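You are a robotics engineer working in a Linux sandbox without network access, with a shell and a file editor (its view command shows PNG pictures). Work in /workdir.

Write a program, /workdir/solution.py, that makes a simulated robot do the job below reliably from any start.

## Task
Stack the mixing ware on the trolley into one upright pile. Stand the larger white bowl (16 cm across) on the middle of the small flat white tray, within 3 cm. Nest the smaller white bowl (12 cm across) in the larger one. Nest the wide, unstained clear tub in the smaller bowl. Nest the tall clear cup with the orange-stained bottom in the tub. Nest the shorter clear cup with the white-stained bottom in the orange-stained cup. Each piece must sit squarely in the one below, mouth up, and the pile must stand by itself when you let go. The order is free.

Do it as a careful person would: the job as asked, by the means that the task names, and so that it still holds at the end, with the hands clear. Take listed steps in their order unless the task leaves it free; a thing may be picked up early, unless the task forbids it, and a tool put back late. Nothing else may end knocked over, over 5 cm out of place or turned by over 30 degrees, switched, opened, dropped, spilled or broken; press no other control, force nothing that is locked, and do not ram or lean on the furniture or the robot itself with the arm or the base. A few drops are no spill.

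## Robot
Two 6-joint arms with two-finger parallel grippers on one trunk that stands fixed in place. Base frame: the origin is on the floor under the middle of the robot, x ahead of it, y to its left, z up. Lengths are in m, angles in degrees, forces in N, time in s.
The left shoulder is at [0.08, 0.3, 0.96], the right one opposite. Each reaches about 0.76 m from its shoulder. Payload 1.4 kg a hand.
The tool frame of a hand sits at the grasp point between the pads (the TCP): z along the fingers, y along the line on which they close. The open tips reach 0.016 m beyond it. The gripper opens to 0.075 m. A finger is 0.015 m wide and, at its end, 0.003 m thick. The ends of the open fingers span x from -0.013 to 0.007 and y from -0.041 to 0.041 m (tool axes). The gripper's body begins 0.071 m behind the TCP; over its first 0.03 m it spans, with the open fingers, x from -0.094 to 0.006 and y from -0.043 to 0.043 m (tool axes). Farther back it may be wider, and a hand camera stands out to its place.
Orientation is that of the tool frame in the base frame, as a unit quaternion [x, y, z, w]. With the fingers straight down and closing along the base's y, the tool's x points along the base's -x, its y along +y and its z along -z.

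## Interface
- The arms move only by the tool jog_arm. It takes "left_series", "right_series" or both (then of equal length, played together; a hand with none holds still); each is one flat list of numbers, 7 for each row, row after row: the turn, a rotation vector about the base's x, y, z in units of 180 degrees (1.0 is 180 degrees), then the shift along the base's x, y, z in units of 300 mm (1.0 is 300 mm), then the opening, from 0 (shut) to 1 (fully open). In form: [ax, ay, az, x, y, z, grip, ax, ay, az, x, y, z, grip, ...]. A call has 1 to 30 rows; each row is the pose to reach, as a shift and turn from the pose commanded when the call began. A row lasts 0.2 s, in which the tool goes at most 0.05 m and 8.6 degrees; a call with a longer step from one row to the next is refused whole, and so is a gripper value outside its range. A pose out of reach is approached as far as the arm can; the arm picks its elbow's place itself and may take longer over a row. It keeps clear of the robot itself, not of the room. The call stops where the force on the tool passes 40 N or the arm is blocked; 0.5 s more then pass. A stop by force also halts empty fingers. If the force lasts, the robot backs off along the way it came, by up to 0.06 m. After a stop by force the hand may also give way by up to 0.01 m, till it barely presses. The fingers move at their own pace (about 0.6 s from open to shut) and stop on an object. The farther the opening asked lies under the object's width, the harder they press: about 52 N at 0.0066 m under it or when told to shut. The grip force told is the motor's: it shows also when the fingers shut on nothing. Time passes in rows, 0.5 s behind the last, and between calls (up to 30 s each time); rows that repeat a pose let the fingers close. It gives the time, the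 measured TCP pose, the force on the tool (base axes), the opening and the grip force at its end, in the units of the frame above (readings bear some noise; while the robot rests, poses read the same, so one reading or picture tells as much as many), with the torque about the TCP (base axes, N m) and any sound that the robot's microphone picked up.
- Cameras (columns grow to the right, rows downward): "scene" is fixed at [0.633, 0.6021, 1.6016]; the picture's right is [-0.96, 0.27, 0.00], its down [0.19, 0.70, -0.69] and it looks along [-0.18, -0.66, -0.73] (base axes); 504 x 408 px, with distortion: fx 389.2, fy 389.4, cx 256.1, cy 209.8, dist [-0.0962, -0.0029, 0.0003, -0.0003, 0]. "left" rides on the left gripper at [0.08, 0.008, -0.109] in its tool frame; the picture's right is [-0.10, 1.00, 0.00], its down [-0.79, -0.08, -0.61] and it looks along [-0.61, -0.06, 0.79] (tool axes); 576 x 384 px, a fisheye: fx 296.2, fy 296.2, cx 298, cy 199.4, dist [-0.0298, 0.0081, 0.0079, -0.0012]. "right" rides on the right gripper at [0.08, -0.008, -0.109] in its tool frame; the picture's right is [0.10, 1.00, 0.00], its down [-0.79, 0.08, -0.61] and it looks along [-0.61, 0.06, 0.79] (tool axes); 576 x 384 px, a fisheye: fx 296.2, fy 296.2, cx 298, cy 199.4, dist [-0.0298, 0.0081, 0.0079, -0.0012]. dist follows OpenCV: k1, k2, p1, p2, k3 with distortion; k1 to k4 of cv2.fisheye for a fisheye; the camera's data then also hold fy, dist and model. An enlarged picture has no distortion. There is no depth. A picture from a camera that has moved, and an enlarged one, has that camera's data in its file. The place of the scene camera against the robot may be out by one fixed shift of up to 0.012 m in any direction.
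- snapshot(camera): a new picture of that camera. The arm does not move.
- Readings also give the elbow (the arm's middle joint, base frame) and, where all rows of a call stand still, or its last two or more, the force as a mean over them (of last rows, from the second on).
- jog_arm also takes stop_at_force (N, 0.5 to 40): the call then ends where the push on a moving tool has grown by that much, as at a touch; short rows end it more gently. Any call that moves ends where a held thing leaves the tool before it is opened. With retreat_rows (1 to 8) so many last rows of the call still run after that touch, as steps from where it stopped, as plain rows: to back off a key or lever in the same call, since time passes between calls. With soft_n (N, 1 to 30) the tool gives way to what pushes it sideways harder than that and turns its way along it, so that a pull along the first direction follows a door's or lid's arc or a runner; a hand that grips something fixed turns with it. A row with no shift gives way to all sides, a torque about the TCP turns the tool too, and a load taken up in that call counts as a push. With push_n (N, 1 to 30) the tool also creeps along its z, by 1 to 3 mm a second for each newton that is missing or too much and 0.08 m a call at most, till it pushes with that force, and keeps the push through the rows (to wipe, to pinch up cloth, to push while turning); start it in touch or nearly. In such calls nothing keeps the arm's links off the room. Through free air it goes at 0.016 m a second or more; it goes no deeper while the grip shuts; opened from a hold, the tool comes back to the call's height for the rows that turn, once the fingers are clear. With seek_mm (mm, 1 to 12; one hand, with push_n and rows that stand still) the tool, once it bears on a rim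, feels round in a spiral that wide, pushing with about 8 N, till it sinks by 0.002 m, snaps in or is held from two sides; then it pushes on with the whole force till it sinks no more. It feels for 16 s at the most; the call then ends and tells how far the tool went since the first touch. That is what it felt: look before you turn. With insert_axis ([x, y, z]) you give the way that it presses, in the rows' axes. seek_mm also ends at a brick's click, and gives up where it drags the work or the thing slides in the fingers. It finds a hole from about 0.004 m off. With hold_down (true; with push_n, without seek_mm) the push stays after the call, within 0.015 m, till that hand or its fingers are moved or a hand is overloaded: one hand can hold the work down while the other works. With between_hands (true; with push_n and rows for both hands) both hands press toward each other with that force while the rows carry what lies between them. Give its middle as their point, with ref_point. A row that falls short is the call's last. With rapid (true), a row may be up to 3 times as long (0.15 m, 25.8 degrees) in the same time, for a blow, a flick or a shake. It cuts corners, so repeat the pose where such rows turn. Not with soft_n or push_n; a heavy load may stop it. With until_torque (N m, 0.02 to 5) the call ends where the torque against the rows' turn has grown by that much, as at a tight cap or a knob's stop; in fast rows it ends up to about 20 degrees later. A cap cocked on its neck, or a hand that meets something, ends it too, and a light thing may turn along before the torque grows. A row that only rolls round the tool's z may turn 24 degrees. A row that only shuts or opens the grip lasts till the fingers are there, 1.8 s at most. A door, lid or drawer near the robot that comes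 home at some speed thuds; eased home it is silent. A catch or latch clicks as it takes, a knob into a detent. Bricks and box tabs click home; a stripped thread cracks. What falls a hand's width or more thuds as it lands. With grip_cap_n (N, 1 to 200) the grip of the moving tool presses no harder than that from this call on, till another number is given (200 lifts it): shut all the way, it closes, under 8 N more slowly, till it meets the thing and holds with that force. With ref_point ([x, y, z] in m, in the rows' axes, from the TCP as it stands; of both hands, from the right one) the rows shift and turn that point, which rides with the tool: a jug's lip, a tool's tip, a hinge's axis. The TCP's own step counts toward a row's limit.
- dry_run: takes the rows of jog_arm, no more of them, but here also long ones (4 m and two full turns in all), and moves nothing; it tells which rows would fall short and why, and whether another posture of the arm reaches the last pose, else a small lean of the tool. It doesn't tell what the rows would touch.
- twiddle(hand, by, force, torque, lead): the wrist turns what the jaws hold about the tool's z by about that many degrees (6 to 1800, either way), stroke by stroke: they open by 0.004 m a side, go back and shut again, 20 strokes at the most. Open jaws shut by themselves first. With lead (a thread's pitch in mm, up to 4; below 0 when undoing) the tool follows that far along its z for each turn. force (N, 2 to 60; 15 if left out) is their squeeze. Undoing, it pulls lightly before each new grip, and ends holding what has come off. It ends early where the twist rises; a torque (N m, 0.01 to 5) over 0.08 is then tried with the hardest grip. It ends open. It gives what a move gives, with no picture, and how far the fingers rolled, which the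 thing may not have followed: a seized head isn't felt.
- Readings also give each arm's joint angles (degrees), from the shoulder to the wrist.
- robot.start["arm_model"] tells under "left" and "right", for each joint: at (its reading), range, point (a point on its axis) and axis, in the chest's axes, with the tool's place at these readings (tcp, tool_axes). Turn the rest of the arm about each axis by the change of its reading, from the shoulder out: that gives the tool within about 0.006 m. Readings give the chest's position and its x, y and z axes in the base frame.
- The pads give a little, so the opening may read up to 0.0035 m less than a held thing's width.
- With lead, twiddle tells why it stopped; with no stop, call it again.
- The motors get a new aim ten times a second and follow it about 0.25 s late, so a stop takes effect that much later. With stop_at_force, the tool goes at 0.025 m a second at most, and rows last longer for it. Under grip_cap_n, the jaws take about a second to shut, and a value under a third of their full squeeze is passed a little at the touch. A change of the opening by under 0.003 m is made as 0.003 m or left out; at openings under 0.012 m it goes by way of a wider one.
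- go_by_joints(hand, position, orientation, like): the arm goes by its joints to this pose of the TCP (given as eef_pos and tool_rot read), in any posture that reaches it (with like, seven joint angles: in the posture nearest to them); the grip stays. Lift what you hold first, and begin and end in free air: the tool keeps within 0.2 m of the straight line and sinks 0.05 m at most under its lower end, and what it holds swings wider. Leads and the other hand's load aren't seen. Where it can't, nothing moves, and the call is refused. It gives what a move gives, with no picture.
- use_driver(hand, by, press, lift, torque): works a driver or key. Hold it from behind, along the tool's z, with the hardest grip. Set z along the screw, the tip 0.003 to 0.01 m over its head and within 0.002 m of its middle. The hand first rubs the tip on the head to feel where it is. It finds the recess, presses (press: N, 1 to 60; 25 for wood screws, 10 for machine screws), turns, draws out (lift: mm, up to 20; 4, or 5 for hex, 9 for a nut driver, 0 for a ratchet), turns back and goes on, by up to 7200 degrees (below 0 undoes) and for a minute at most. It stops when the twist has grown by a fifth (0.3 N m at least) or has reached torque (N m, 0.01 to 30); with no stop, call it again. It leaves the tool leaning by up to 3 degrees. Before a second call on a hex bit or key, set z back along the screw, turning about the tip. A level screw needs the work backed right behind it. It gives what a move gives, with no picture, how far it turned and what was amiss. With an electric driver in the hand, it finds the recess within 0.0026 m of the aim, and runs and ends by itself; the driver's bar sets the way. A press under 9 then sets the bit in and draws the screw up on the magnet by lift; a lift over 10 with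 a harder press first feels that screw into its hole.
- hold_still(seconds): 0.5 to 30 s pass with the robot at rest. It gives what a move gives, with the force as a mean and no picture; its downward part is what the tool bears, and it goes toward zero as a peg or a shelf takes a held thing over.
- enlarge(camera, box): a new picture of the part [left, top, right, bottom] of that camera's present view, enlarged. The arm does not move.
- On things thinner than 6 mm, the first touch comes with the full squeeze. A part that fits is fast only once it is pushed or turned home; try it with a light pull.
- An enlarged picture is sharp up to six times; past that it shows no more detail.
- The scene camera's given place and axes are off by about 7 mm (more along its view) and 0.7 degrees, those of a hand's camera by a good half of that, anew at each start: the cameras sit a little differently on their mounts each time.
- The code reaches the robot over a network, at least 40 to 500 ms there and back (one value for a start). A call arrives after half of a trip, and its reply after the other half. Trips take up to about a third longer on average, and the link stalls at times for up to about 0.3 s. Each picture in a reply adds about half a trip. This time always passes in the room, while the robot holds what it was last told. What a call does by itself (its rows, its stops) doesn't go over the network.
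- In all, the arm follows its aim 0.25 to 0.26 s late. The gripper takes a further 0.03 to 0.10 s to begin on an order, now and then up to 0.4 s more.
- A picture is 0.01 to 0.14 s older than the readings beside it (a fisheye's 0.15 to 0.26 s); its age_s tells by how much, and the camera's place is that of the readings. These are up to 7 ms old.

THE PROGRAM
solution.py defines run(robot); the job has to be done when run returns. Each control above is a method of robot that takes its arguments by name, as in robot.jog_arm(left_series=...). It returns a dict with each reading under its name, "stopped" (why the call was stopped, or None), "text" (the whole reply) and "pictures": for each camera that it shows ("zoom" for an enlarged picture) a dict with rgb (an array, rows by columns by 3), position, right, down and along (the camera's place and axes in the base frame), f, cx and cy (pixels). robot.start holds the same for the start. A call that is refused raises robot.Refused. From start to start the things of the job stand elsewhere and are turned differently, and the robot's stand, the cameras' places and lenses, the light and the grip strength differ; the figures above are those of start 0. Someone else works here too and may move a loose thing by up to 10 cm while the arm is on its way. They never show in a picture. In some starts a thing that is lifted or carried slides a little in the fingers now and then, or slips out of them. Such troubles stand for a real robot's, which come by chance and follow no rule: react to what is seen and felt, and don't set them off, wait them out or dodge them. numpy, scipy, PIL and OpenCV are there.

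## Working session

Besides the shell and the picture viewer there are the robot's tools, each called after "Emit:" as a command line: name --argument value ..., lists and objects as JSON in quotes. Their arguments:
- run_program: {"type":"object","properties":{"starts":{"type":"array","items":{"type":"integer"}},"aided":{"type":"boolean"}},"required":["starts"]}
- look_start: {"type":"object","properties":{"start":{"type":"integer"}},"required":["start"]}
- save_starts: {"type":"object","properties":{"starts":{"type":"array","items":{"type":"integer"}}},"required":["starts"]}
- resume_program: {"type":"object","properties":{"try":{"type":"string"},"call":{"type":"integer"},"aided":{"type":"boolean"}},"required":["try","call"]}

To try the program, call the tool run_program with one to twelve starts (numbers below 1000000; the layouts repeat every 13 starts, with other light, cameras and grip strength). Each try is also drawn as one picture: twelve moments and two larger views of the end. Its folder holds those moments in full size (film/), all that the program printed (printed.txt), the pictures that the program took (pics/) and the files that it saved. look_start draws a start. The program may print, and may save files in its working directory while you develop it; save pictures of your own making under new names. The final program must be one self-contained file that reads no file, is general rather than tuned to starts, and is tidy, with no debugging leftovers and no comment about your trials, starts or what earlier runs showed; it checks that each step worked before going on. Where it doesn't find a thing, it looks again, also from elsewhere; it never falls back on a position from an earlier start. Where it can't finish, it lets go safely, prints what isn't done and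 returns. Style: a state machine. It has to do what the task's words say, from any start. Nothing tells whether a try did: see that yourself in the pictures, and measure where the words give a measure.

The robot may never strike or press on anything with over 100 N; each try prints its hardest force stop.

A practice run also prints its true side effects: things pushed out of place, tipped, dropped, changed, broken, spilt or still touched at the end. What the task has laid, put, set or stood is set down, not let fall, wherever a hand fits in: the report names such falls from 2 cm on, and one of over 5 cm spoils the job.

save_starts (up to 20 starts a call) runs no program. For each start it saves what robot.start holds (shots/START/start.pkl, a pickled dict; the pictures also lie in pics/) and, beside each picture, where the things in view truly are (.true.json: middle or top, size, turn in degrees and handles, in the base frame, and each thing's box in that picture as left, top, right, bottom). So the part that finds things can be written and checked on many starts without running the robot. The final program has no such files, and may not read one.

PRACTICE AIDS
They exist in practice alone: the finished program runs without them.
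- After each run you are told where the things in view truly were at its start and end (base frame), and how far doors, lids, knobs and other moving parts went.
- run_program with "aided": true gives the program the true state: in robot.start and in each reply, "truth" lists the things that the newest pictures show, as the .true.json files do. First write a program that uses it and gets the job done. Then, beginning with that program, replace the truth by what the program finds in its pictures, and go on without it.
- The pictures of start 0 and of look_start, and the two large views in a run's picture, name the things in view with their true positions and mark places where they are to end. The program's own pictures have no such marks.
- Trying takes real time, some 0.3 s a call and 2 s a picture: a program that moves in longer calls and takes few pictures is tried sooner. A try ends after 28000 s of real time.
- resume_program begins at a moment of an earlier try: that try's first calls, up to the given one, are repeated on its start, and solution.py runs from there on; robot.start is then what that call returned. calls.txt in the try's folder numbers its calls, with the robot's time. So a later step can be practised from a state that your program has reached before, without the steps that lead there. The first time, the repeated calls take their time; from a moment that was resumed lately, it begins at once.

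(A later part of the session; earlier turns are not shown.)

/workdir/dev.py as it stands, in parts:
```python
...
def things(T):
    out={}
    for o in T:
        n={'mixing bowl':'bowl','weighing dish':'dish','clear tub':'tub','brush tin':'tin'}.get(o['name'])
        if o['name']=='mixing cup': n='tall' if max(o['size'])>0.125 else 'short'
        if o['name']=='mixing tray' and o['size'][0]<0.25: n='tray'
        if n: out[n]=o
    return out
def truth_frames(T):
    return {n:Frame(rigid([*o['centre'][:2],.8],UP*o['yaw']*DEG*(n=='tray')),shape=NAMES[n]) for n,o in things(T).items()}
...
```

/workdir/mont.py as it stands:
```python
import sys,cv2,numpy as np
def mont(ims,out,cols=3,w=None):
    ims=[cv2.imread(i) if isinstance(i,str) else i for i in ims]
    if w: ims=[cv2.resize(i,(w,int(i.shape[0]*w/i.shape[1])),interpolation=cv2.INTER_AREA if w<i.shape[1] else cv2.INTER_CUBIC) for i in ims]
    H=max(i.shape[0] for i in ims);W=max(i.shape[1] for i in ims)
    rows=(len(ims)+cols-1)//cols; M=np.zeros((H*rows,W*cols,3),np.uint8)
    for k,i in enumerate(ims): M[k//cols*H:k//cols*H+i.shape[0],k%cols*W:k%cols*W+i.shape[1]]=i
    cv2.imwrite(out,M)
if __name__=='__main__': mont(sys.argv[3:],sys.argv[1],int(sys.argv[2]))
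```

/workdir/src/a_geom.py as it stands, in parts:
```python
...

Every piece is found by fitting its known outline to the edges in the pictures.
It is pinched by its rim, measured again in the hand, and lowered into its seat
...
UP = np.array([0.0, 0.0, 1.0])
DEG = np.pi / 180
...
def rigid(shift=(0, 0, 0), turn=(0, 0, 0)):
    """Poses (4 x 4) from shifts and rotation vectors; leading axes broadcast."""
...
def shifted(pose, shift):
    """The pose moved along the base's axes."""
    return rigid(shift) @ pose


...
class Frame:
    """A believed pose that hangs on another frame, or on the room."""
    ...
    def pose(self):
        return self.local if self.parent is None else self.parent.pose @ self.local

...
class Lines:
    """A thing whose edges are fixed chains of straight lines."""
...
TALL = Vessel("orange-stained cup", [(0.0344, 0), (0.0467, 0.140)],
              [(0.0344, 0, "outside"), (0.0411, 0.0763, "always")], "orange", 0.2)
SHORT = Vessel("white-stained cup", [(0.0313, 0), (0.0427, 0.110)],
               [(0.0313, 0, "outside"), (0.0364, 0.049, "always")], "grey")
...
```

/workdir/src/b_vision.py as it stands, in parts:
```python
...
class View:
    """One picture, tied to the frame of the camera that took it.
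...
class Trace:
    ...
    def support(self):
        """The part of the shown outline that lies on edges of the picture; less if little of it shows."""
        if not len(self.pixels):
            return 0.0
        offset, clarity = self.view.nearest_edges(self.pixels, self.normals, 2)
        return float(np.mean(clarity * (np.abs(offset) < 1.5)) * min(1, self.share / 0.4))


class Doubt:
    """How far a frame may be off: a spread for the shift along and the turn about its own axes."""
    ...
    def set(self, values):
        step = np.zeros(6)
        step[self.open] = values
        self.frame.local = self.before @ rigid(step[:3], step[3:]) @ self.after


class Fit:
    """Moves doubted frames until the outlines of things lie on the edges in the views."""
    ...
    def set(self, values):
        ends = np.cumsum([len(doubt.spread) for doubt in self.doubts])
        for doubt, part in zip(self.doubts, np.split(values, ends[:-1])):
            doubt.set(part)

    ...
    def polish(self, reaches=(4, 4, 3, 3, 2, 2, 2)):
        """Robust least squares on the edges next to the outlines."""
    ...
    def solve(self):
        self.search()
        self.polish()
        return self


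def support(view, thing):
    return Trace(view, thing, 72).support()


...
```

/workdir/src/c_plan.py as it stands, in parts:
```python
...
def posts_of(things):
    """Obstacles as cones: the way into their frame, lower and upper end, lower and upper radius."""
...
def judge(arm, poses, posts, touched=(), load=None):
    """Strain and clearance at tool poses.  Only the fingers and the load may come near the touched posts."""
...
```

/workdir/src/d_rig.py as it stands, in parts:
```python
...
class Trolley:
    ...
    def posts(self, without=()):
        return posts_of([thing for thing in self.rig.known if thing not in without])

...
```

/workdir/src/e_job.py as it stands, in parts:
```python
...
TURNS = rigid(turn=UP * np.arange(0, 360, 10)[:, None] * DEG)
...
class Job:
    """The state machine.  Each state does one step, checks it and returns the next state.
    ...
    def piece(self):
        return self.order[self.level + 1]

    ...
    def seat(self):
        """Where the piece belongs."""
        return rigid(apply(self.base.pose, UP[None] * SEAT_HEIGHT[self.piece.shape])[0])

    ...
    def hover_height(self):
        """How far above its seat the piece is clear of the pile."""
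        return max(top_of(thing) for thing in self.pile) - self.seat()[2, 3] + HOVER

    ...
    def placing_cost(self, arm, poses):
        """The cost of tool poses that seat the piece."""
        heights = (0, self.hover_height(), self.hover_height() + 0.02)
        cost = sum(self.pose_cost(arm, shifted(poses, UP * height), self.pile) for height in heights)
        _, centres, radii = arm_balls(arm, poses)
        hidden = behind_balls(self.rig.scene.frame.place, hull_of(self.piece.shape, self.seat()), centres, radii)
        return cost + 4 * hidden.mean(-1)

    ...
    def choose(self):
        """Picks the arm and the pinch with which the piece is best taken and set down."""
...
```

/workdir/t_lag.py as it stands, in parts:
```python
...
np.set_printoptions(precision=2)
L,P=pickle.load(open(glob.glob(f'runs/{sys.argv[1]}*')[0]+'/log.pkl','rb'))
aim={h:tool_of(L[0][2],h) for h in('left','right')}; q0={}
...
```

```bash
cd /workdir; sed -n 323,385p runs/007_start11/dev.txt | cut -c1-190 | sed 's/  */ /g'
```

```text
== lower level 4
 #203 fit short in hand [ 0. 0. -0.] [0. 0. 0.] short 0.56/0.9 | short [ 487.7 16.5 1050.2] lean 0.2 (true [ 488. 9. 1050.] tilt 0 err [-0.3 7.5 0.2])
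 #204 fit cam/tool in scene [ 0.9 -1.9 -0.6] [ 0.2 0. -0.1] short 0.73/1.0 short 0.38/1.0 | short [ 486.5 14.4 1050.1] lean 0.4 (true [ 488. 9. 1050.] tilt 0 err [-1.5 5.4 0.1])
 #206 t248.2 jog l rows 6 [ 489.2 50.9 1059.2] lag [ 0.1 -1.1 -3.5] 0.9 F [2.7, -2.2, 2.5] w 0.0054 54 
== lower level 4
 #207 fit short in hand [-1. 0.1 0.7] [ 0.1 -1.8 -1.4] short 0.53/0.9 | short [ 488.2 13.2 1004.7] lean 2.1 (true [ 491. 9. 1004.] tilt 0 err [-2.8 4.2 0.7])
 #208 fit cam/tool in scene [-1.4 0.9 2.1] [-0.7 1.1 0.4] short 0.64/1.0 short 0.37/1.0 | short [ 489.8 14.7 1004. ] lean 0.8 (true [ 491. 9. 1004.] tilt 0 err [-1.2 5.7 -0. ])
 #210 t251.9 jog l rows 6 [ 486.8 52.1 1012.8] lag [-0.4 0.2 -1.1] 0.8 F [0.8, -0.7, 0.8] w 0.0054 54 
== lower level 4
 #211 fit short in hand [-0.1 -0.1 0.1] [ 0.2 -0.2 -0.2] short 0.43/0.9 | short [487.1 16.1 957.5] lean 0.5 (true [489. 11. 957.] tilt 0 err [-1.9 5.1 0.5])
 #211 fit short in hand [ 1.3 -0. 0.1] [0.2 0. 3.4] short 0.39/0.9 | short [490.9 16. 957.5] lean 0.6 (true [489. 11. 957.] tilt 0 err [1.9 5. 0.5])
 #211 fit short in hand [ -3.3 -13.1 -0.4] [ 6.5 2.7 -15.3] short 0.24/0.8 | short [469.1 13. 952.4] lean 7.2 (true [489. 11. 957.] tilt 0 err [-19.9 2. -4.6])
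 #212 fit cam/tool in scene [-0. 0.4 1.2] [-0.1 0.8 -0.1] short 0.56/1.0 short 0.36/1.0 | short [487.4 16.4 956.8] lean 0.4 (true [489. 11. 957.] tilt 0 err [-1.6 5.4 -0.2])
 #214 t254.9 jog l rows 3 [ 487.8 51.8 1004.8] lag [1.1 1.4 4.4] 0.5 F [-1.8, 1.6, 1.6] w 0.0054 54 
 #215 t256.1 jog l rows 2 [485.8 50.8 998.1] lag [0.6 1.6 3.3] 0.2 F [0.1, 0.2, 2.3] w 0.0054 54 
== release level 4
 #216 t257.4 jog l rows 2 [485.9 50.7 997.7] lag [0.7 1.5 2.9] 0.3 F [1.5, 0.0, 1.3] w 0.0284 0 
 #217 fit short in scene [-0.2 0.5 7.3] [ 0.6 -0.1 0. ] short 0.56/1.0 | short [487.5 15.5 935.3] lean 0.5 (true [490. 11. 937.] tilt 1 err [-2.5 4.5 -1.7])
== twist level 4
 #218 t259.3 jog l rows 2 [485.7 50.4 997.8] lag [0.5 1.2 3. ] 0.3 F [0.1, 0.1, 1.0] w 0.0044 54 
 #219 t260.7 jog l rows 3 [ 485. 51.1 1003.6] lag [-0.2 1.9 -5.2] 0.4 F [-1.4, 2.3, -1.7] w 0.0044 53 
 #220 t261.9 jog l rows 2 [ 485.5 50.3 1009.3] lag [-0.4 1.8 -7.7] 0.7 F [-1.2, 2.6, -4.6] w 0.0044 54 
 #221 t263.5 jog l rows 4 [ 498.1 47. 1011.2] lag [-0.5 -0.4 -5.3] 0.8 F [2.6, -3.0, 0.9] w 0.0044 53 
 #222 t264.7 jog l rows 2 [ 498. 48.7 1008.2] lag [-0.6 -0.9 -6. ] 0.9 F [6.8, -5.2, 2.5] w 0.0044 54 
== lower level 4
 #223 fit short in hand [-0.1 -1.7 0.4] [-0.7 2.6 -1.3] short 0.33/0.8 | short [483.4 12.5 946.4] lean 2.9 (true [489. 5. 946.] tilt 2 err [-5.6 7.5 0.4])
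 #223 fit short in hand [ 2.1 -0.6 0.2] [0.2 0.1 4.5] short 0.43/0.8 | short [488.4 11.9 946.1] lean 2.9 (true [489. 5. 946.] tilt 2 err [-0.6 6.9 0.1])
 #223 fit short in hand [ 0.7 -2.1 0. ] [ 0.1 0. -0.4] short 0.42/0.8 | short [488.3 9.8 946.1] lean 2.9 (true [489. 5. 946.] tilt 2 err [-0.7 4.8 0.1])
 #224 fit cam/tool in scene [ 2. 0.5 -1.6] [ 0.4 -1.3 0. ] short 0.34/1.0 short 0.40/1.0 | short [487.3 12.5 945.7] lean 1.8 (true [489. 5. 946.] tilt 2 err [-1.7 7.5 -0.3])
 #226 t267.6 jog l rows 2 [499.1 50.7 998.2] lag [-0.4 -0.5 -7.3] 1.2 F [3.4, -3.1, 0.7] w 0.0044 54 
== release level 4
 #227 t269.4 jog l rows 2 [498.6 50.3 997.8] lag [-0.9 -0.9 -7.7] 1.4 F [-1.1, 0.0, -0.9] w 0.0275 0 
 #228 fit short in scene [ 0.2 -1.2 6.8] [0.4 0.8 0. ] short 0.46/1.0 | short [487.9 13.8 934.8] lean 0.7 (true [489. 8. 935.] tilt 1 err [-1.1 5.8 -0.2])
== twist level 4
 #229 t271.3 jog l rows 2 [498.8 50.5 997.9] lag [-0.7 -0.7 -7.6] 1.4 F [0.3, 0.8, 1.0] w 0.0043 54 
 #230 t272.7 jog l rows 3 [ 497.8 51.2 1008.7] lag [ -1.7 -0. -10.8] 1.3 F [-0.6, -0.8, -1.7] w 0.0043 54 
 #231 t274.3 jog l rows 4 [ 487.9 53.7 1012.8] lag [ 0.4 1.6 -6.6] 0.8 F [-0.7, 1.9, -2.4] w 0.0043 54 
 #232 t275.5 jog l rows 2 [ 485.7 52.6 1012.3] lag [ 0.3 2. -2.9] 0.3 F [-2.1, 1.8, -2.3] w 0.0043 54 
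 #233 t276.7 jog l rows 2 [ 485.4 52.2 1012.1] lag [-0.1 2.1 0.6] 0.2 F [-3.3, 2.7, -1.7] w 0.0043 54 
 #234 t277.9 jog l rows 2 [ 485.7 51.7 1008.8] lag [-0.2 1.6 0.8] 0.1 F [-4.2, 3.9, -0.9] w 0.0043 54 
== lower level 4
 #235 fit short in hand [-0.3 0.8 0. ] [-0.9 0.3 0.1] short 0.41/0.8 | short [487.3 14.4 946.3] lean 0.8 (true [490. 10. 949.] tilt 1 err [-2.7 4.4 -2.7])
 #235 fit short in hand [-0.4 0.8 -0.1] [-0.1 0. -0.2] short 0.43/0.8 | short [486.6 14.8 946.3] lean 0.9 (true [490. 10. 949.] tilt 1 err [-3.4 4.8 -2.7])
 #235 fit short in hand [-6.8 -0.3 -0.8] [ 6.8 -2.7 -19.9] short 0.27/0.8 | short [469.8 12.2 941.7] lean 6.3 (true [490. 10. 949.] tilt 1 err [-20.2 2.2 -7.3])
 #236 fit cam/tool in scene [-2.9 0.9 0.4] [-0. -0.8 -0.2] short 0.53/1.0 short 0.24/1.0 | short [489.5 15.6 948.5] lean 1.3 (true [490. 10. 949.] tilt 1 err [-0.5 5.6 -0.5])
 #238 t280.7 jog l rows 2 [ 485.4 49.5 1001. ] lag [0.2 1.3 4.4] 0.5 F [0.3, 1.0, -0.1] w 0.0043 54 
 #239 t281.9 jog l rows 2 [485.1 49.8 997.2] lag [0.4 1.3 4.1] 0.6 F [-0.4, -0.2, 1.0] w 0.0043 54 
== release level 4
 #240 t283.3 jog l rows 2 [485. 49.5 996.6] lag [0.3 1. 3.5] 0.5 F [-1.3, 1.7, 0.8] w 0.0282 0 
== withdraw level 4
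 #241 t285.3 jog l rows 6 [ 484.7 53.4 1033.6] lag [ 0.5 -0.3 -9.2] 0.8 F [0.4, -0.6, -1.7] w 0.0282 0 
 #242 t288.6 jog l rows 11 [ 259.5 294.2 1107.3] lag [-1.8 0.2 -2.5] 0.6 F [-1.4, -2.6, -4.1] w 0.0282 0 
 #243 fit cam/tool in hand [ 6.1 -5.3 -2.6] [-1.6 1.1 -0.6] tray 0.87/0.7 bowl 0.55/0.8 dish 0.52/0.8 tall 0.18/1.0 short 0.16/1.0 tin 0.85/1.0 tub 0.18/0.8 | 
== inspect level 4
 #244 fit short in scene [ 1. -1.2 -8.8] [0.1 0.4 0. ] short 0.21/1.0 | short [488.8 13.7 919.2] lean 0.3 (true [492. 10. 917.] tilt 0 err [-3.2 3.7 2.2])
 #245 fit short in handZ [-0.2 -0.1 -0.1] [-0.3 -0.3 0. ] short 0.28/1.0 | short [487.6 14.9 927.9] lean 0.6 (true [492. 10. 917.] tilt 0 err [-4.4 4.9 10.9])
 #246 fit short in handZ [ 1.4 -1.3 1.8] [0.3 0.7 0. ] short 0.28/1.0 | short [489.1 13.7 929.8] lean 0.6 (true [492. 10. 917.] tilt 0 err [-2.9 3.7 12.8])
 #247 fit short in scene [ 7.9 6.9 -4.7] [0.5 1.3 0. ] short 0.43/1.0 | short [493.7 23.5 931.5] lean 1.4 (true [492. 10. 917.] tilt 0 err [ 1.7 13.5 14.5])
 #249 fit short in scene [-3.3 3. 0.2] [-0.5 -0.5 0. ] short 0.28/0.9 | short [536.7 78. 855.2] lean 0.7 (true [492. 10. 917.] tilt 0 err [ 44.7 68. -61.8])
 #250 fit short in scene [ 6.6 4.6 -14.9] [-1.7 0.2 0. ] short 0.31/0.6 | short [401.6 -55.4 840.1] lean 1.7 (true [492. 10. 917.] tilt 0 err [-90.4 -65.4 -76.9])
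 #251 fit short in scene [ 5.4 20.3 -19.5] [0.3 0. 0. ] short 0.14/0.9 | short [ 865.4 -254.7 835.5] lean 0.3 (true [492. 10. 917.] tilt 0 err [ 373.4 -264.7 -81.5])
 #252 fit short in scene [-10.2 -1.9 0.2] [-0.5 -0.4 0. ] short 0.21/0.9 | short [549.8 43.1 855.2] lean 0.7 (true [492. 10. 917.] tilt 0 err [ 57.8 33.1 -61.8])
 #253 fit short in scene [0.6 0.2 1.9] [-0.2 0.6 0. ] short 0.14/1.0 | short [280.6 220.2 856.9] lean 0.7 (true [492. 10. 917.] tilt 0 err [-211.4 210.2 -60.1])
```

```bash
cd /workdir; cat > t_pic.py <<'E'
"""t_pic.py RUN n.. : raw pictures side by side, scaled"""
from dev import *
L,P=pickle.load(open(glob.glob(f'runs/{sys.argv[1]}*')[0]+'/log.pkl','rb')); ims=[]
for n in map(int,sys.argv[2:]):
    pic=list(L[n][2]['pictures'].values())[0]
    im=np.ascontiguousarray(pic['rgb'][...,::-1]); cv2.putText(im,f'{n}',(4,16),0,.5,(0,255,255),1); ims.append(im)
mont(ims,'v/a.png',3)
E
python3 t_pic.py 007_start11 217 228 244 245 246 211
```

```text
(no output)
```

View /workdir/v/a.png

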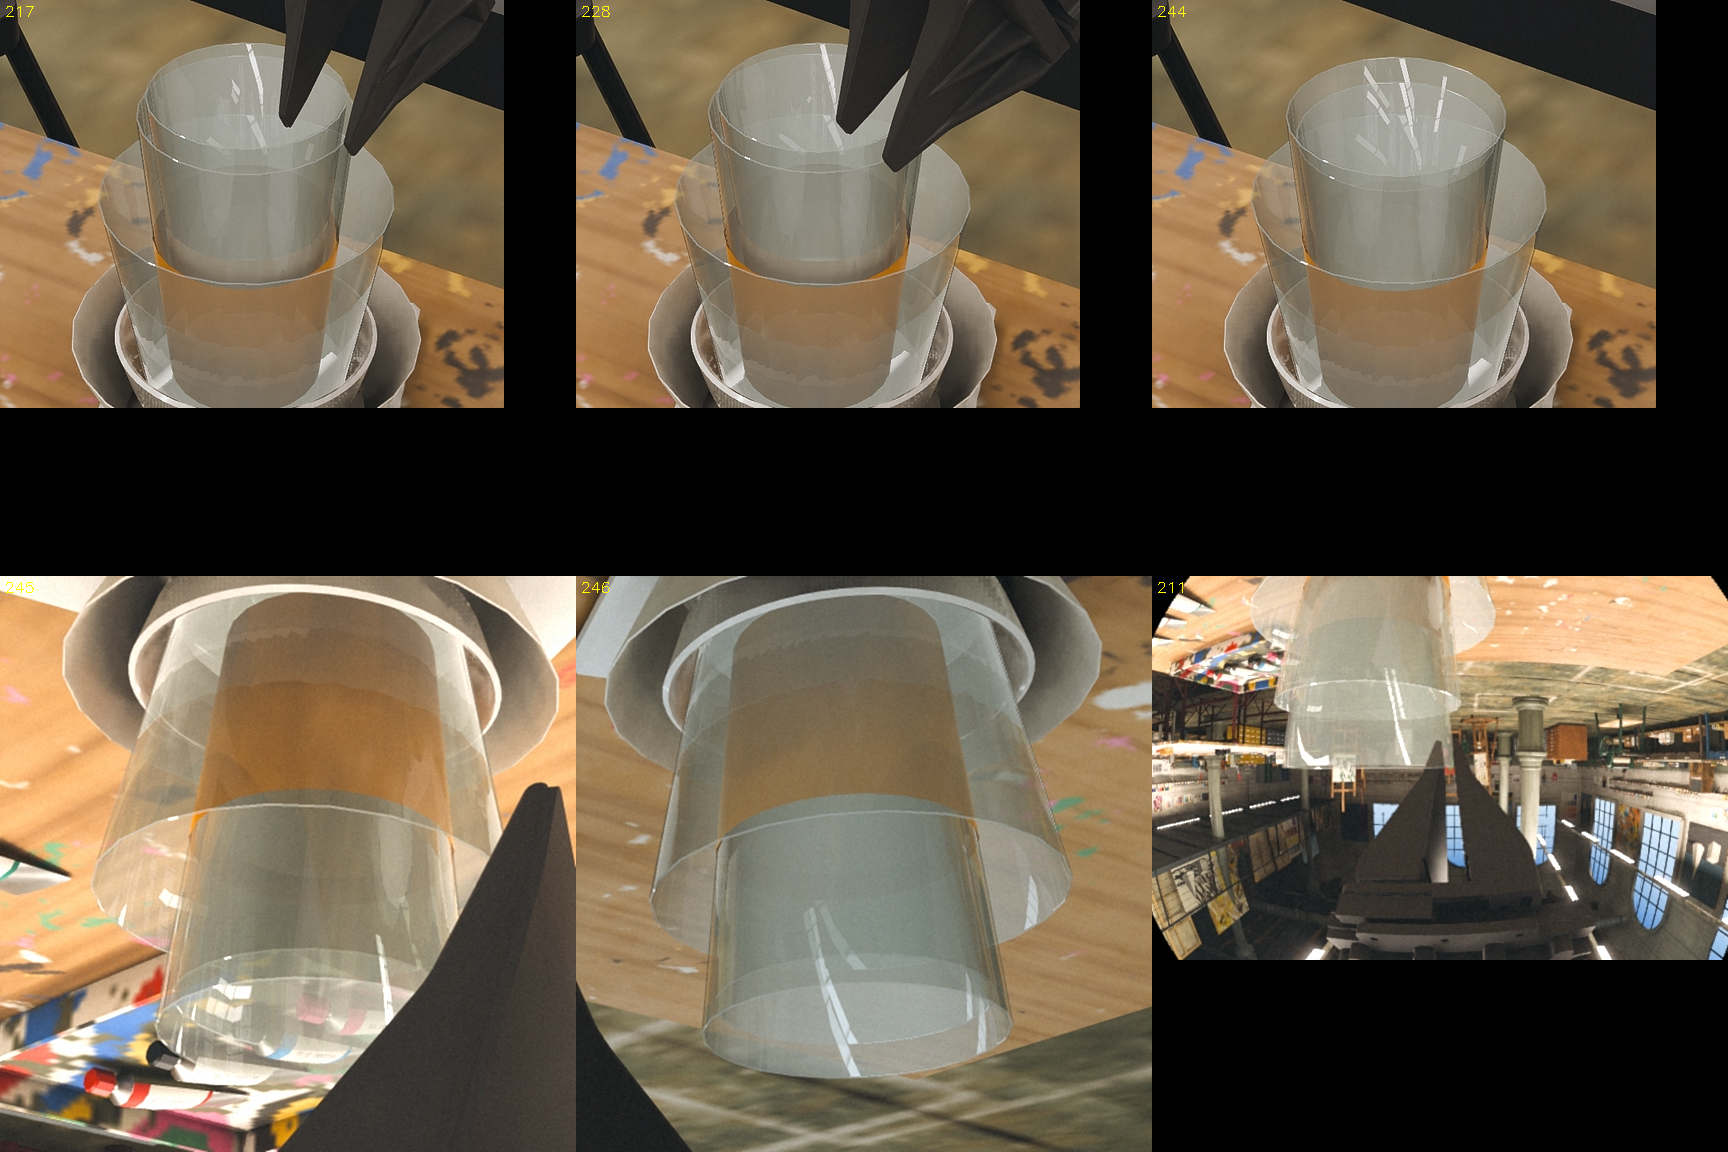

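```bash
cd /workdir; cat > t_rim.py <<'E'
from dev import *
a=np.linspace(0,2*np.pi,37)
RIM=Lines('rim',[np.stack([SHORT.radius*np.cos(a),SHORT.radius*np.sin(a),0*a+SHORT.height],-1)],'grey')
TRIM=Lines('rim',[np.stack([TALL.radius*np.cos(a),TALL.radius*np.sin(a),0*a+TALL.height],-1)],'grey')
for run in sorted(glob.glob('runs/00[67]*')):
    L,P=pickle.load(open(run+'/log.pkl','rb'))
    tall=None; seen=set()
    for n,state,px,poses,cam,pic in P:
        names=[p[0] for p in poses]
        if names==['tall'] and state=='inspect' and poses[0][1][2,3]>.83 and tall is None or (names==['short'] and state in('inspect','release') and poses[0][1][2,3]>.85 and n not in seen and len(seen)<5):
            if names==['tall']: tall=poses[0][1]
            if tall is None: continue
            seen.add(n)
            T={}
            for k in range(n+1):
                T.update(things(L[k][2].get('truth') or []))
            v=View(pic,Frame(cam)); t=Frame(tall.copy(),shape=TALL)
            Fit([(v,t)],[Doubt(t,0.003,(2*DEG,2*DEG,0),TALL.middle)]).solve(); st=support(v,t)
            prof=[]
            hs=np.arange(0.008,0.052,0.004)
            for h in hs:
                s=Frame(rigid(UP*h),t,RIM)
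                Fit([(v,s)],[Doubt(s,(0.001,0.001,0.0015),0)]).polish((3,2,2))
                prof.append((support(v,s),s.local[2,3]))
            b=max(prof)
            print(run[5:],n,state[:3],'S' if cam[2,3]>1.5 else 'H','true z %.0f'%(T['short']['centre'][2]*1e3),'tall %.2f'%st,'best %.2f at %.0f'%(b[0],b[1]*1e3),' '.join('%2.0f'%(p[0]*100) for p in prof))
E
python3 t_rim.py
```

```text
006_start0 167 ins S true z 855 tall 0.82 best 0.31 at 25 19  9  7 14 31 27  8 17 11 12  7
006_start0 208 ins S true z 917 tall 0.80 best 0.76 at 20 21 16 21 76 34 25  9 17 13 11  8
006_start1 169 ins S true z 855 tall 0.84 best 0.34 at 24 12 19 11 13 34 25 18 24  8  5  5
006_start1 204 ins S true z 938 tall 0.74 best 0.87 at 40 11 16 13 15 35 29 28 31 87 44 17
006_start1 205 ins S true z 938 tall 0.74 best 0.85 at 40 11 17 11 15 35 31 25 33 85 71 16
006_start1 228 ins S true z 937 tall 0.74 best 0.87 at 40 23 10 14 22 40 31 33 36 87 44 11
006_start1 229 ins S true z 937 tall 0.73 best 0.86 at 40 23 11 15 19 40 33 31 39 86 45 12
006_start3 171 ins S true z 855 tall 0.90 best 0.36 at 33 16 11 11 10 17 26 36 21  9  6  8
006_start3 210 ins S true z 917 tall 0.87 best 0.82 at 20 14 14 45 82 24 25 37 24  6  7  7
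006_start4 164 ins S true z 855 tall 0.87 best 0.37 at 25 28 12  9 15 37 29 34 32 12  9 15
006_start4 204 ins S true z 938 tall 0.76 best 0.87 at 42 25 10 10 16 38 36 36 33 81 87 16
006_start4 205 ins S true z 938 tall 0.75 best 0.87 at 42 23 11 12 16 40 36 39 32 81 87 13
006_start4 245 ins S true z 917 tall 0.87 best 0.83 at 20 13 12 53 83 35 27 39 25 11 12  5
006_start4 246 ins H true z 917 tall 0.57 best 0.52 at 20  7 11  9 52  8 25 15  8  7  8 10
006_start5 163 ins S true z 855 tall 0.89 best 0.32 at 36 11 15 16 16 31 24  7 32 14 10  8
006_start5 200 ins S true z 917 tall 0.81 best 0.75 at 20 12 21 31 75 44 32  7 31 14 10  8
006_start6 162 ins S true z 855 tall 0.87 best 0.32 at 25 28  8  7  8 32 24 16 17  7 11  7
007_start11 182 ins H true z 855 tall 0.88 best 0.35 at 32 12 12  8  5 19 29 35 18  7 12  9
007_start11 217 rel H true z 937 tall 0.72 best 0.72 at 40 12  8  7  8 17 30 28 13 72 12  9
007_start11 228 rel H true z 935 tall 0.66 best 0.61 at 37  7  7  8  6 13 22 26 61 58  6  9
007_start11 244 ins H true z 917 tall 0.82 best 0.76 at 20 13 11 50 76 19 34 33 11 10  5 12
007_start11 245 ins H true z 917 tall 0.56 best 0.44 at 19 10  7  8 44 14 29 15 14  8  8 16
007_start4 176 ins S true z 855 tall 0.88 best 0.37 at 25 29 14  9 15 37 30 31 25 11  9 10
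007_start4 212 rel S true z 917 tall 0.82 best 0.80 at 20 24 16 26 80 42 30 18 21 16 14  7
007_start4 216 ins S true z 917 tall 0.83 best 0.84 at 20 25 20 43 84 43 30 35 21 16 12  7
007_start6 179 ins S true z 855 tall 0.88 best 0.32 at 25 16 11  6  9 32 25 17 21 13  7  7
007_start6 220 rel S true z 917 tall 0.83 best 0.73 at 20 14 14 60 73 23 24 23 19 10  5 10
007_start6 224 ins S true z 917 tall 0.85 best 0.78 at 20 14 13 47 78 25 25 22 21 11  4  9
007_start7 172 ins S true z 855 tall 0.86 best 0.32 at 35 10 24 12 15 30 24 21 32 15 12  6
007_start7 208 rel S true z 917 tall 0.80 best 0.70 at 20 14 18 50 70 39 30 13 19 13  8  6
007_start7 212 ins S true z 917 tall 0.83 best 0.79 at 20 14 19 59 79 40 31 21 32 11  9  7
007_start8 175 ins S true z 855 tall 0.91 best 0.36 at 33 17 11 11  7 18 30 36 19  9 14 14
007_start8 214 rel S true z 917 tall 0.80 best 0.82 at 20 15 16 36 82 24 37 26 16  8 14  6
007_start8 218 ins S true z 917 tall 0.83 best 0.81 at 20 15 15 15 81 23 36 35 17 11 17 12
007_start9 162 ins S true z 855 tall 0.86 best 0.35 at 25 12 25 17 14 35 29 21 28 10  6  5
007_start9 199 rel S true z 917 tall 0.82 best 0.73 at 20 12 23 37 73 43 32 13 17 10  6  6
007_start9 203 ins S true z 917 tall 0.85 best 0.78 at 20 12 23 42 78 43 31 25 26 11  5  9
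```

```bash
cd /workdir; cat > t_yaw.py <<'E'
from dev import *
for run in sorted(glob.glob('runs/00[567]*')):
    L,P=pickle.load(open(run+'/log.pkl','rb')) if 'start2' not in run and '005' not in run else (None,None)
    if L is None: continue
    T={}; last=None; out=[]
    for k in range(len(L)):
        T.update(things(L[k][2].get('truth') or []))
        if 'short' in T and .9<T['short']['centre'][2]<.97 and np.hypot(*np.subtract(T['short']['centre'],T['tall']['centre'])[:2])<.02:
            cur=(round(T['short']['centre'][2]*1e3),T['short']['yaw'],round(T['tall']['centre'][2]*1e3),T['tall']['yaw'])
            if cur!=last: out.append('#%d %d y%.0f/%.0f d%.0f (t%d)'%(k,cur[0],cur[1],cur[3],(cur[1]-cur[3])%36,cur[2]))
            last=cur
    print(run[5:],' | '.join(out[:12]))
print(T['short'])
E
python3 t_yaw.py
```

```text
006_start0 #199 953 y104/99 d5 (t912) | #203 943 y105/99 d6 (t913) | #204 917 y99/99 d0 (t912)
006_start1 #194 955 y-65/-12 d19 (t912) | #198 949 y-65/-12 d19 (t913) | #199 945 y-65/-12 d19 (t912) | #200 938 y-64/-12 d20 (t912) | #213 942 y-63/-13 d22 (t913) | #222 960 y-63/-13 d22 (t913) | #223 942 y-63/-13 d22 (t913) | #224 937 y-63/-13 d22 (t913) | #238 939 y-57/-9 d24 (t914) | #247 960 y-57/-9 d24 (t935) | #248 947 y-57/-10 d25 (t923) | #249 946 y-57/-10 d25 (t922)
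006_start3 #200 950 y-113/90 d13 (t912) | #204 943 y-113/90 d13 (t912) | #205 941 y-113/90 d13 (t913) | #206 917 y-127/89 d0 (t912)
006_start4 #195 953 y-160/145 d19 (t912) | #199 942 y-160/145 d19 (t912) | #200 938 y-160/145 d19 (t912) | #215 941 y-146/156 d22 (t914) | #240 953 y-146/156 d22 (t926) | #241 917 y-136/152 d0 (t912)
006_start5 #191 955 y-15/-99 d12 (t913) | #195 945 y-15/-99 d12 (t912) | #196 917 y-26/-98 d0 (t912)
006_start6 
007_start11 #210 957 y-129/102 d21 (t912) | #214 950 y-128/102 d22 (t913) | #215 943 y-128/102 d22 (t912) | #216 937 y-127/102 d23 (t912) | #218 937 y-124/101 d27 (t912) | #219 942 y-124/100 d28 (t913) | #220 948 y-125/100 d27 (t913) | #221 949 y-141/94 d17 (t913) | #222 946 y-142/94 d16 (t912) | #226 936 y-144/96 d12 (t912) | #227 935 y-145/97 d10 (t912) | #229 936 y-145/97 d10 (t912)
007_start4 #205 956 y-160/70 d22 (t912) | #207 956 y-160/69 d23 (t912) | #209 948 y-159/69 d24 (t913) | #210 944 y-159/69 d24 (t913) | #211 917 y-148/68 d0 (t912)
007_start6 #211 956 y-170/151 d3 (t912) | #215 944 y-170/151 d3 (t912) | #216 938 y-170/151 d3 (t912) | #218 941 y-170/151 d3 (t912) | #219 917 y-172/152 d0 (t912)
007_start7 #200 955 y-132/121 d35 (t913) | #204 944 y-132/121 d35 (t913) | #206 942 y-132/121 d35 (t913) | #207 917 y-131/121 d0 (t912)
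007_start8 #206 955 y-148/91 d13 (t912) | #210 946 y-148/91 d13 (t912) | #211 945 y-149/91 d12 (t913) | #212 942 y-149/91 d12 (t913) | #213 917 y-160/92 d0 (t913)
007_start9 #190 954 y-88/119 d9 (t912) | #194 945 y-88/119 d9 (t912) | #195 943 y-88/119 d9 (t913) | #196 944 y-88/119 d9 (t913) | #197 942 y-88/119 d9 (t913) | #198 917 y-96/120 d0 (t913)
{'name': 'mixing cup', 'centre': [0.448, 0.072, 0.917], 'size': [0.086, 0.082, 0.11], 'yaw': -96.0, 'tilt': 0, 'foot_top_z': [0.862, 0.973]}
```

```bash
cd /workdir; sed -n 191,260p runs/007_start11/dev.txt | grep -v "fit cam/tool in hand\|^      " | cut -c1-170 | sed 's/  */ /g'; cat t_plan.py
```

```text
== choose level 3
 arm right at [ 642.9 -197.5 933.2] z [ 69. -18. -70.] x [-64. 30. -70.]
== approach level 3
 #121 t143.9 jog r rows 13 [ 642.7 -209.1 976.8] lag [-1.2 -1.2 4.5] 0.6 F [-13.9, -2.5, -4.9] w 0.0359 0 
 #123 t146.0 jog r rows 3 [ 646.4 -203.7 965.5] lag [-0.9 -0.9 4.5] 0.6 F [-6.6, -1.4, -1.6] w 0.0359 0 
== grasp level 3
 #124 t147.6 jog r rows 4 [ 648.6 -201. 941.6] lag [ 0.8 -0.5 11.5] 0.9 F [1.0, -1.0, 2.2] w 0.0359 0 
 #126 t149.4 jog r rows 2 [ 646.2 -201.2 927.6] lag [-0.5 -1.2 8.1] 0.7 F [-1.7, -0.8, 0.9] w 0.0359 0 
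 #127 t150.6 jog r rows 2 [ 646.9 -200.6 927.6] lag [-1. -1.3 4.6] 0.4 F [-8.2, -2.6, -1.7] w 0.0359 0 
 #128 t151.8 jog r rows 2 [ 648.1 -199.6 928.9] lag [-0.4 -0.4 2.5] 0.2 F [-6.3, -2.1, -0.7] w 0.0359 0 
 #129 t153.0 jog r rows 2 [ 648.1 -199.7 929.5] lag [0.2 0.4 0.9] 0.3 F [5.2, 1.0, 0.3] w 0.0359 0 
 #130 t154.2 jog r rows 2 [ 647.2 -201. 928.4] lag [-0. -0.1 -1.8] 0.2 F [-2.6, 0.2, -1.3] w 0.0359 0 
 #131 t155.6 jog r rows 2 [ 647.4 -200.6 931. ] lag [0.2 0.3 0.8] 0.1 F [-1.2, 0.0, -0.6] w 0.0029 54 
== lift level 3
 #132 t157.1 jog r rows 4 [ 647.3 -200.8 961.3] lag [0.1 0.1 1.1] 0.1 F [-4.2, -0.5, -2.2] w 0.0029 54 
 #133 fit tall in hand [-0.7 -2.1 0.2] [ 0.9 -0.9 -0.3] tall 0.62/0.9 | tall [ 658.6 -156.9 901.5] lean 1.4 (true [ 660. -159. 901.] tilt 1 err [-1.4 2.1 0.5])
 #134 fit cam/tool in scene [ 2.6 -0.6 0.2] [ 0.2 0.1 -0.3] tall 0.76/1.0 | tall [ 656.6 -157. 899.2] lean 1.0 (true [ 660. -159. 901.] tilt 1 err [-3.4 2. -1.8]
== carry level 3
!! SETBACK carry level 3 Setback('the orange-stained cup cannot be set down as it is held')
== recover level 3
== put_back level 3
 #135 t160.4 jog r rows 5 [ 649.3 -198.9 966.9] lag [-0.5 -0.3 4.2] 0.6 F [-7.5, -1.8, -3.1] w 0.0029 54 
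 #136 fit cam/tool in scene [-0.7 -1.6 0.3] [-0.1 0.1 0.1] tall 0.78/1.0 | tall [ 658.4 -157. 904.8] lean 0.7 (true [ 662. -159. 907.] tilt 1 err [-3.6 2. -2.2]
 #137 t162.5 jog r rows 4 [ 648.7 -198.6 932.6] lag [-1.5 -1.9 4.2] 0.5 F [1.8, 0.3, 1.1] w 0.0029 54 
 #138 t163.9 jog r rows 2 [ 648.6 -198.4 932.5] lag [-1.6 -1.7 4.1] 0.4 F [-2.3, -0.5, -0.1] w 0.0279 0 
== withdraw level 3
 #139 t166.0 jog r rows 6 [ 648.7 -200.7 982.3] lag [-0.3 0.2 4.1] 0.6 F [-8.5, -1.0, -3.4] w 0.0279 0 
 #140 t169.9 jog r rows 14 [ 268.2 -300.5 1107.6] lag [ 2. 1. -2.] 0.5 F [0.9, -0.6, -2.3] w 0.0279 0 
== inspect level 3
 #142 fit tall in scene [ 0. 0.1 -2.2] [-0.5 -0.3 0. ] tall 0.84/1.0 | tall [ 656.6 -157. 867.8] lean 0.4 (true [ 660. -159. 870.] tilt 0 err [-3.4 2. -2.2])
 #143 fit short in scene [0.5 0.3 0.8] [-0.1 0.2 0. ] short 0.92/1.0 | short [725.3 192.9 855.8] lean 0.2 (true [725. 188. 855.] tilt 0 err [0.3 4.9 0.8])
 #144 fit tin in scene [-1.5 -0.2 -1.5] [ 0.1 -0.2 0. ] tin 0.87/1.0 | tin [483.1 359. 861. ] lean 0.3 (true [484. 353. 862.] tilt 0 err [-0.9 6. -1. ])
 setbacks ['the orange-stained cup cannot be set down as it is held']
== choose level 3
 arm right at [ 625.1 -125. 932.6] z [ 53. 55. -64.] x [-36. -54. -76.]
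== approach level 3
 #145 t176.3 jog r rows 13 [ 627.3 -128.2 973.5] lag [-1.7 -1.1 3.6] 0.2 F [-6.9, -1.5, -2.3] w 0.0359 0 
 #147 t178.2 jog r rows 2 [ 627.6 -127.3 958.7] lag [ 1.4 -1.8 -2.9] 0.5 F [6.2, 1.8, 1.1] w 0.0359 0 
 #148 t179.3 jog r rows 2 [ 627. -126.8 959.5] lag [ 3.9 -2. -8.7] 0.8 F [6.7, 0.2, 0.0] w 0.0359 0 
 #149 t180.5 jog r rows 2 [ 622.9 -126.8 967.2] lag [ 2.3 -2.3 -6.7] 0.8 F [6.2, 0.7, -0.4] w 0.0359 0 
== grasp level 3
 #150 t182.1 jog r rows 4 [ 624.9 -126.3 948.1] lag [ 0.6 -0.2 7.1] 0.5 F [0.5, 0.5, 2.1] w 0.0359 0 
 #152 t184.5 jog r rows 3 [ 626.6 -127.8 930.1] lag [-0.2 1.9 7.3] 0.5 F [-4.3, -0.4, 1.0] w 0.0359 0 
 #153 t185.6 jog r rows 2 [ 627.2 -130.1 929.6] lag [-0.4 1.8 7. ] 0.6 F [-3.1, 0.5, 1.2] w 0.0359 0 
 #154 t187.2 jog r rows 2 [ 628.2 -130.2 930.4] lag [0.6 1.7 7.8] 0.8 F [-1.0, 0.9, 1.3] w 0.0054 54 
== lift level 3
 #155 t188.8 jog r rows 4 [ 626.8 -131. 951.2] lag [-0.8 0.9 -1.4] 0.4 F [-7.0, -0.9, -2.7] w 0.0054 54 
 #156 fit tall in hand [-0.7 1.6 1.3] [ 0.8 -0.7 2.5] tall 0.62/0.8 | tall [ 657. -152. 891.6] lean 0.7 (true [ 659. -155. 891.] tilt 1 err [-2. 3. 0.6])
 #157 fit cam/tool in scene [2.4 1.1 1.5] [-0.1 0.7 0.1] tall 0.80/1.0 | tall [ 655.5 -152.3 888.6] lean 0.9 (true [ 659. -155. 891.] tilt 1 err [-3.5 2.7 -2.4])
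== carry level 3
 #158 t193.9 jog r rows 13 [ 459.5 31.5 1090.1] lag [ 3.4 -1.5 -6.4] 1.1 F [2.3, 1.9, 1.5] w 0.0053 54 
== align level 3
 #159 fit tall in hand [ 0.7 0.1 -1.2] [ 0.9 -0.7 1.5] tall 0.58/0.8 | tall [ 493.1 16.3 1026.3] lean 0.8 (true [ 496. 13. 1028.] tilt 1 err [-2.9 3.3 -1.7])
from dev import *
class R: pass
def put(a,P): a.read=a.aim=P.copy(); a.tool.local=P.copy()
rng=np.random.default_rng(int(sys.argv[1]) if len(sys.argv)>1 else 0)
for i in [0,1,2,3,4,5,6,7,8,9,11,12]:
    r=R(); r.start=pickle.load(open(f'shots/{i}/start.pkl','rb')); j=Job(r)
    T=truth_frames(json.load(open(f'shots/{i}/pics/000_scene.true.json'))['things'])
    for n,f in T.items(): j.trolley.things[f.shape].local=f.local; j.rig.known.append(j.trolley.things[f.shape])
    out=str(i); t0=time.time(); info=[]
    def follow(arm,corners,step):
        P=np.concatenate([arm.tool.pose[None],corners]); Q=between(P[:-1],P[1:],np.linspace(0,1,20)).reshape(-1,4,4)
        held=j.piece.parent is not None
        load=hull_of(j.piece.shape,j.piece.local) if held else None
        s,g=judge(arm,Q,j.trolley.posts([j.piece] if held else []),load=load)
        info.append('%2.0f'%(g[8:-8].min()*1e3)+('h%3.0f'%((apply(Q,load)[...,2].min(1).max()-.8)*1e3) if held else '')+('!' if s.max()>100 else ''))
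        put(arm,corners[-1])
    j.rig.follow=follow
    for j.level in range(5):
        for a in j.rig.arms: put(a,a.home)
        info.clear()
        try:
            j.choose(); a=j.arm; P=j.piece.pose@j.pinch
            j.travel(a,j.stand_off(STAND_OFF)); put(a,P); j.piece.hang_on(a.tool); put(a,shifted(P,UP*.03))
            j.carry(); put(a,j.over_seat(0)); j.piece.hang_on(None); put(a,j.stand_off(.05)); j.travel(a,a.home)
        except Setback as e: info.append('SB '+str(e))
        out+=' | %s t%2.0f s%3.0f %s'%(a.name[0],np.degrees(np.arccos(-P[2,2])),np.degrees(np.arcsin(-P[2,0])),' '.join(info))
        j.piece.parent=None; j.piece.local=j.seat()
    print(out,'%.0fs'%(time.time()-t0))
```

```bash
cd /workdir; cat > t_x.py <<'E'
from dev import *
class R: pass
def put(a,P): a.read=a.aim=P.copy(); a.tool.local=P.copy()
i=11
r=R(); r.start=pickle.load(open(f'shots/{i}/start.pkl','rb')); j=Job(r)
T=truth_frames(json.load(open(f'shots/{i}/pics/000_scene.true.json'))['things'])
for n,f in T.items(): j.trolley.things[f.shape].local=f.local; j.rig.known.append(j.trolley.things[f.shape])
for j.level in range(3): j.piece.local=j.seat()
j.level=3
for a in j.rig.arms: put(a,a.home)
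j.choose(); a=j.arm; P=j.piece.pose@j.pinch; print(a.name,P[:3,3]*1e3,P[:3,2]*100)
poses=j.seat()@TURNS@j.grip
print(j.placing_cost(a,poses))
for h in (0,j.hover_height(),j.hover_height()+.02):
    s,g=judge(a,shifted(poses,UP*h),j.trolley.posts([j.piece,*j.pile]),posts_of(j.pile)); print(h,s.round(1),(g*1e3).round())
E
python3 t_x.py
```

```text
right [ 631.4 -125.8  933.2] [ 58.1  40.7 -70.4]
[   0.6    0.3    0.2    0.3    0.7  139.2  363.7  508.6  735.6 1060.5 1510.5 1801.1 2052.9 2270.7 2459.2 2622.3 2762.1 2818.1 2817.7 2795.9 2750.6 2678.5 2577.4 2444.2
 2274.9 2066.5 1716.1 1516.2 1292.2 1055.1  777.2  583.4  311.3  233.4  167.2   70. ]
0 [   0.     0.     0.     0.     0.     0.     0.     0.   135.4  467.4  774.3  974.7 1148.7 1299.1 1429.3 1541.6 1637.8 1677.2 1677.9 1663.9 1633.5 1585.  1516.3 1425.2
 1309.4 1166.8  929.1  791.2  637.1  474.6  227.1  127.2    0.1    0.     0.     0. ] [77. 77. 77. 77. 77. 77. 77. 77. 77. 77. 77. 77. 77. 77. 77. 77. 77. 77. 77. 77. 77. 77. 77. 77. 77. 77. 77. 77. 77. 77. 77. 77. 77. 77. 77. 77.]
0.12250000000000003 [   0.2    0.1    0.     0.     0.2    1.2  332.2  477.4  637.3  796.8 1094.1 1285.2 1450.6 1593.7 1717.6 1824.9 1916.9 1953.3 1952.  1937.  1906.6 1859.  1792.3 1704.3
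 1592.7 1455.2 1223.5 1092.1  944.7  788.6  634.   490.   286.7  208.5  142.2    0.8] [191. 191. 191. 191. 191. 191. 191. 191. 191. 191. 191. 191. 191. 191. 191. 191. 191. 191. 191. 191. 187. 166. 149. 135. 128. 125. 129. 138. 153. 171. 189. 191. 191.
 191. 191. 191.]
0.14250000000000002 [   1.     0.6    0.4    0.5    1.1  277.1  395.2  539.7  698.5  856.7 1152.6 1342.3 1506.4 1648.4 1771.3 1877.8 1969.2 2005.1 2003.5 1988.3 1957.9 1910.4 1844.1 1756.5
 1645.5 1508.8 1278.1 1147.7 1001.3  846.3  692.5  549.3  335.6  258.   192.2  139.2] [210. 210. 210. 210. 210. 210. 210. 210. 210. 210. 210. 210. 210. 210. 210. 210. 210. 210. 208. 205. 197. 177. 161. 148. 141. 139. 143. 151. 165. 182. 202. 205. 204.
 204. 206. 210.]
```

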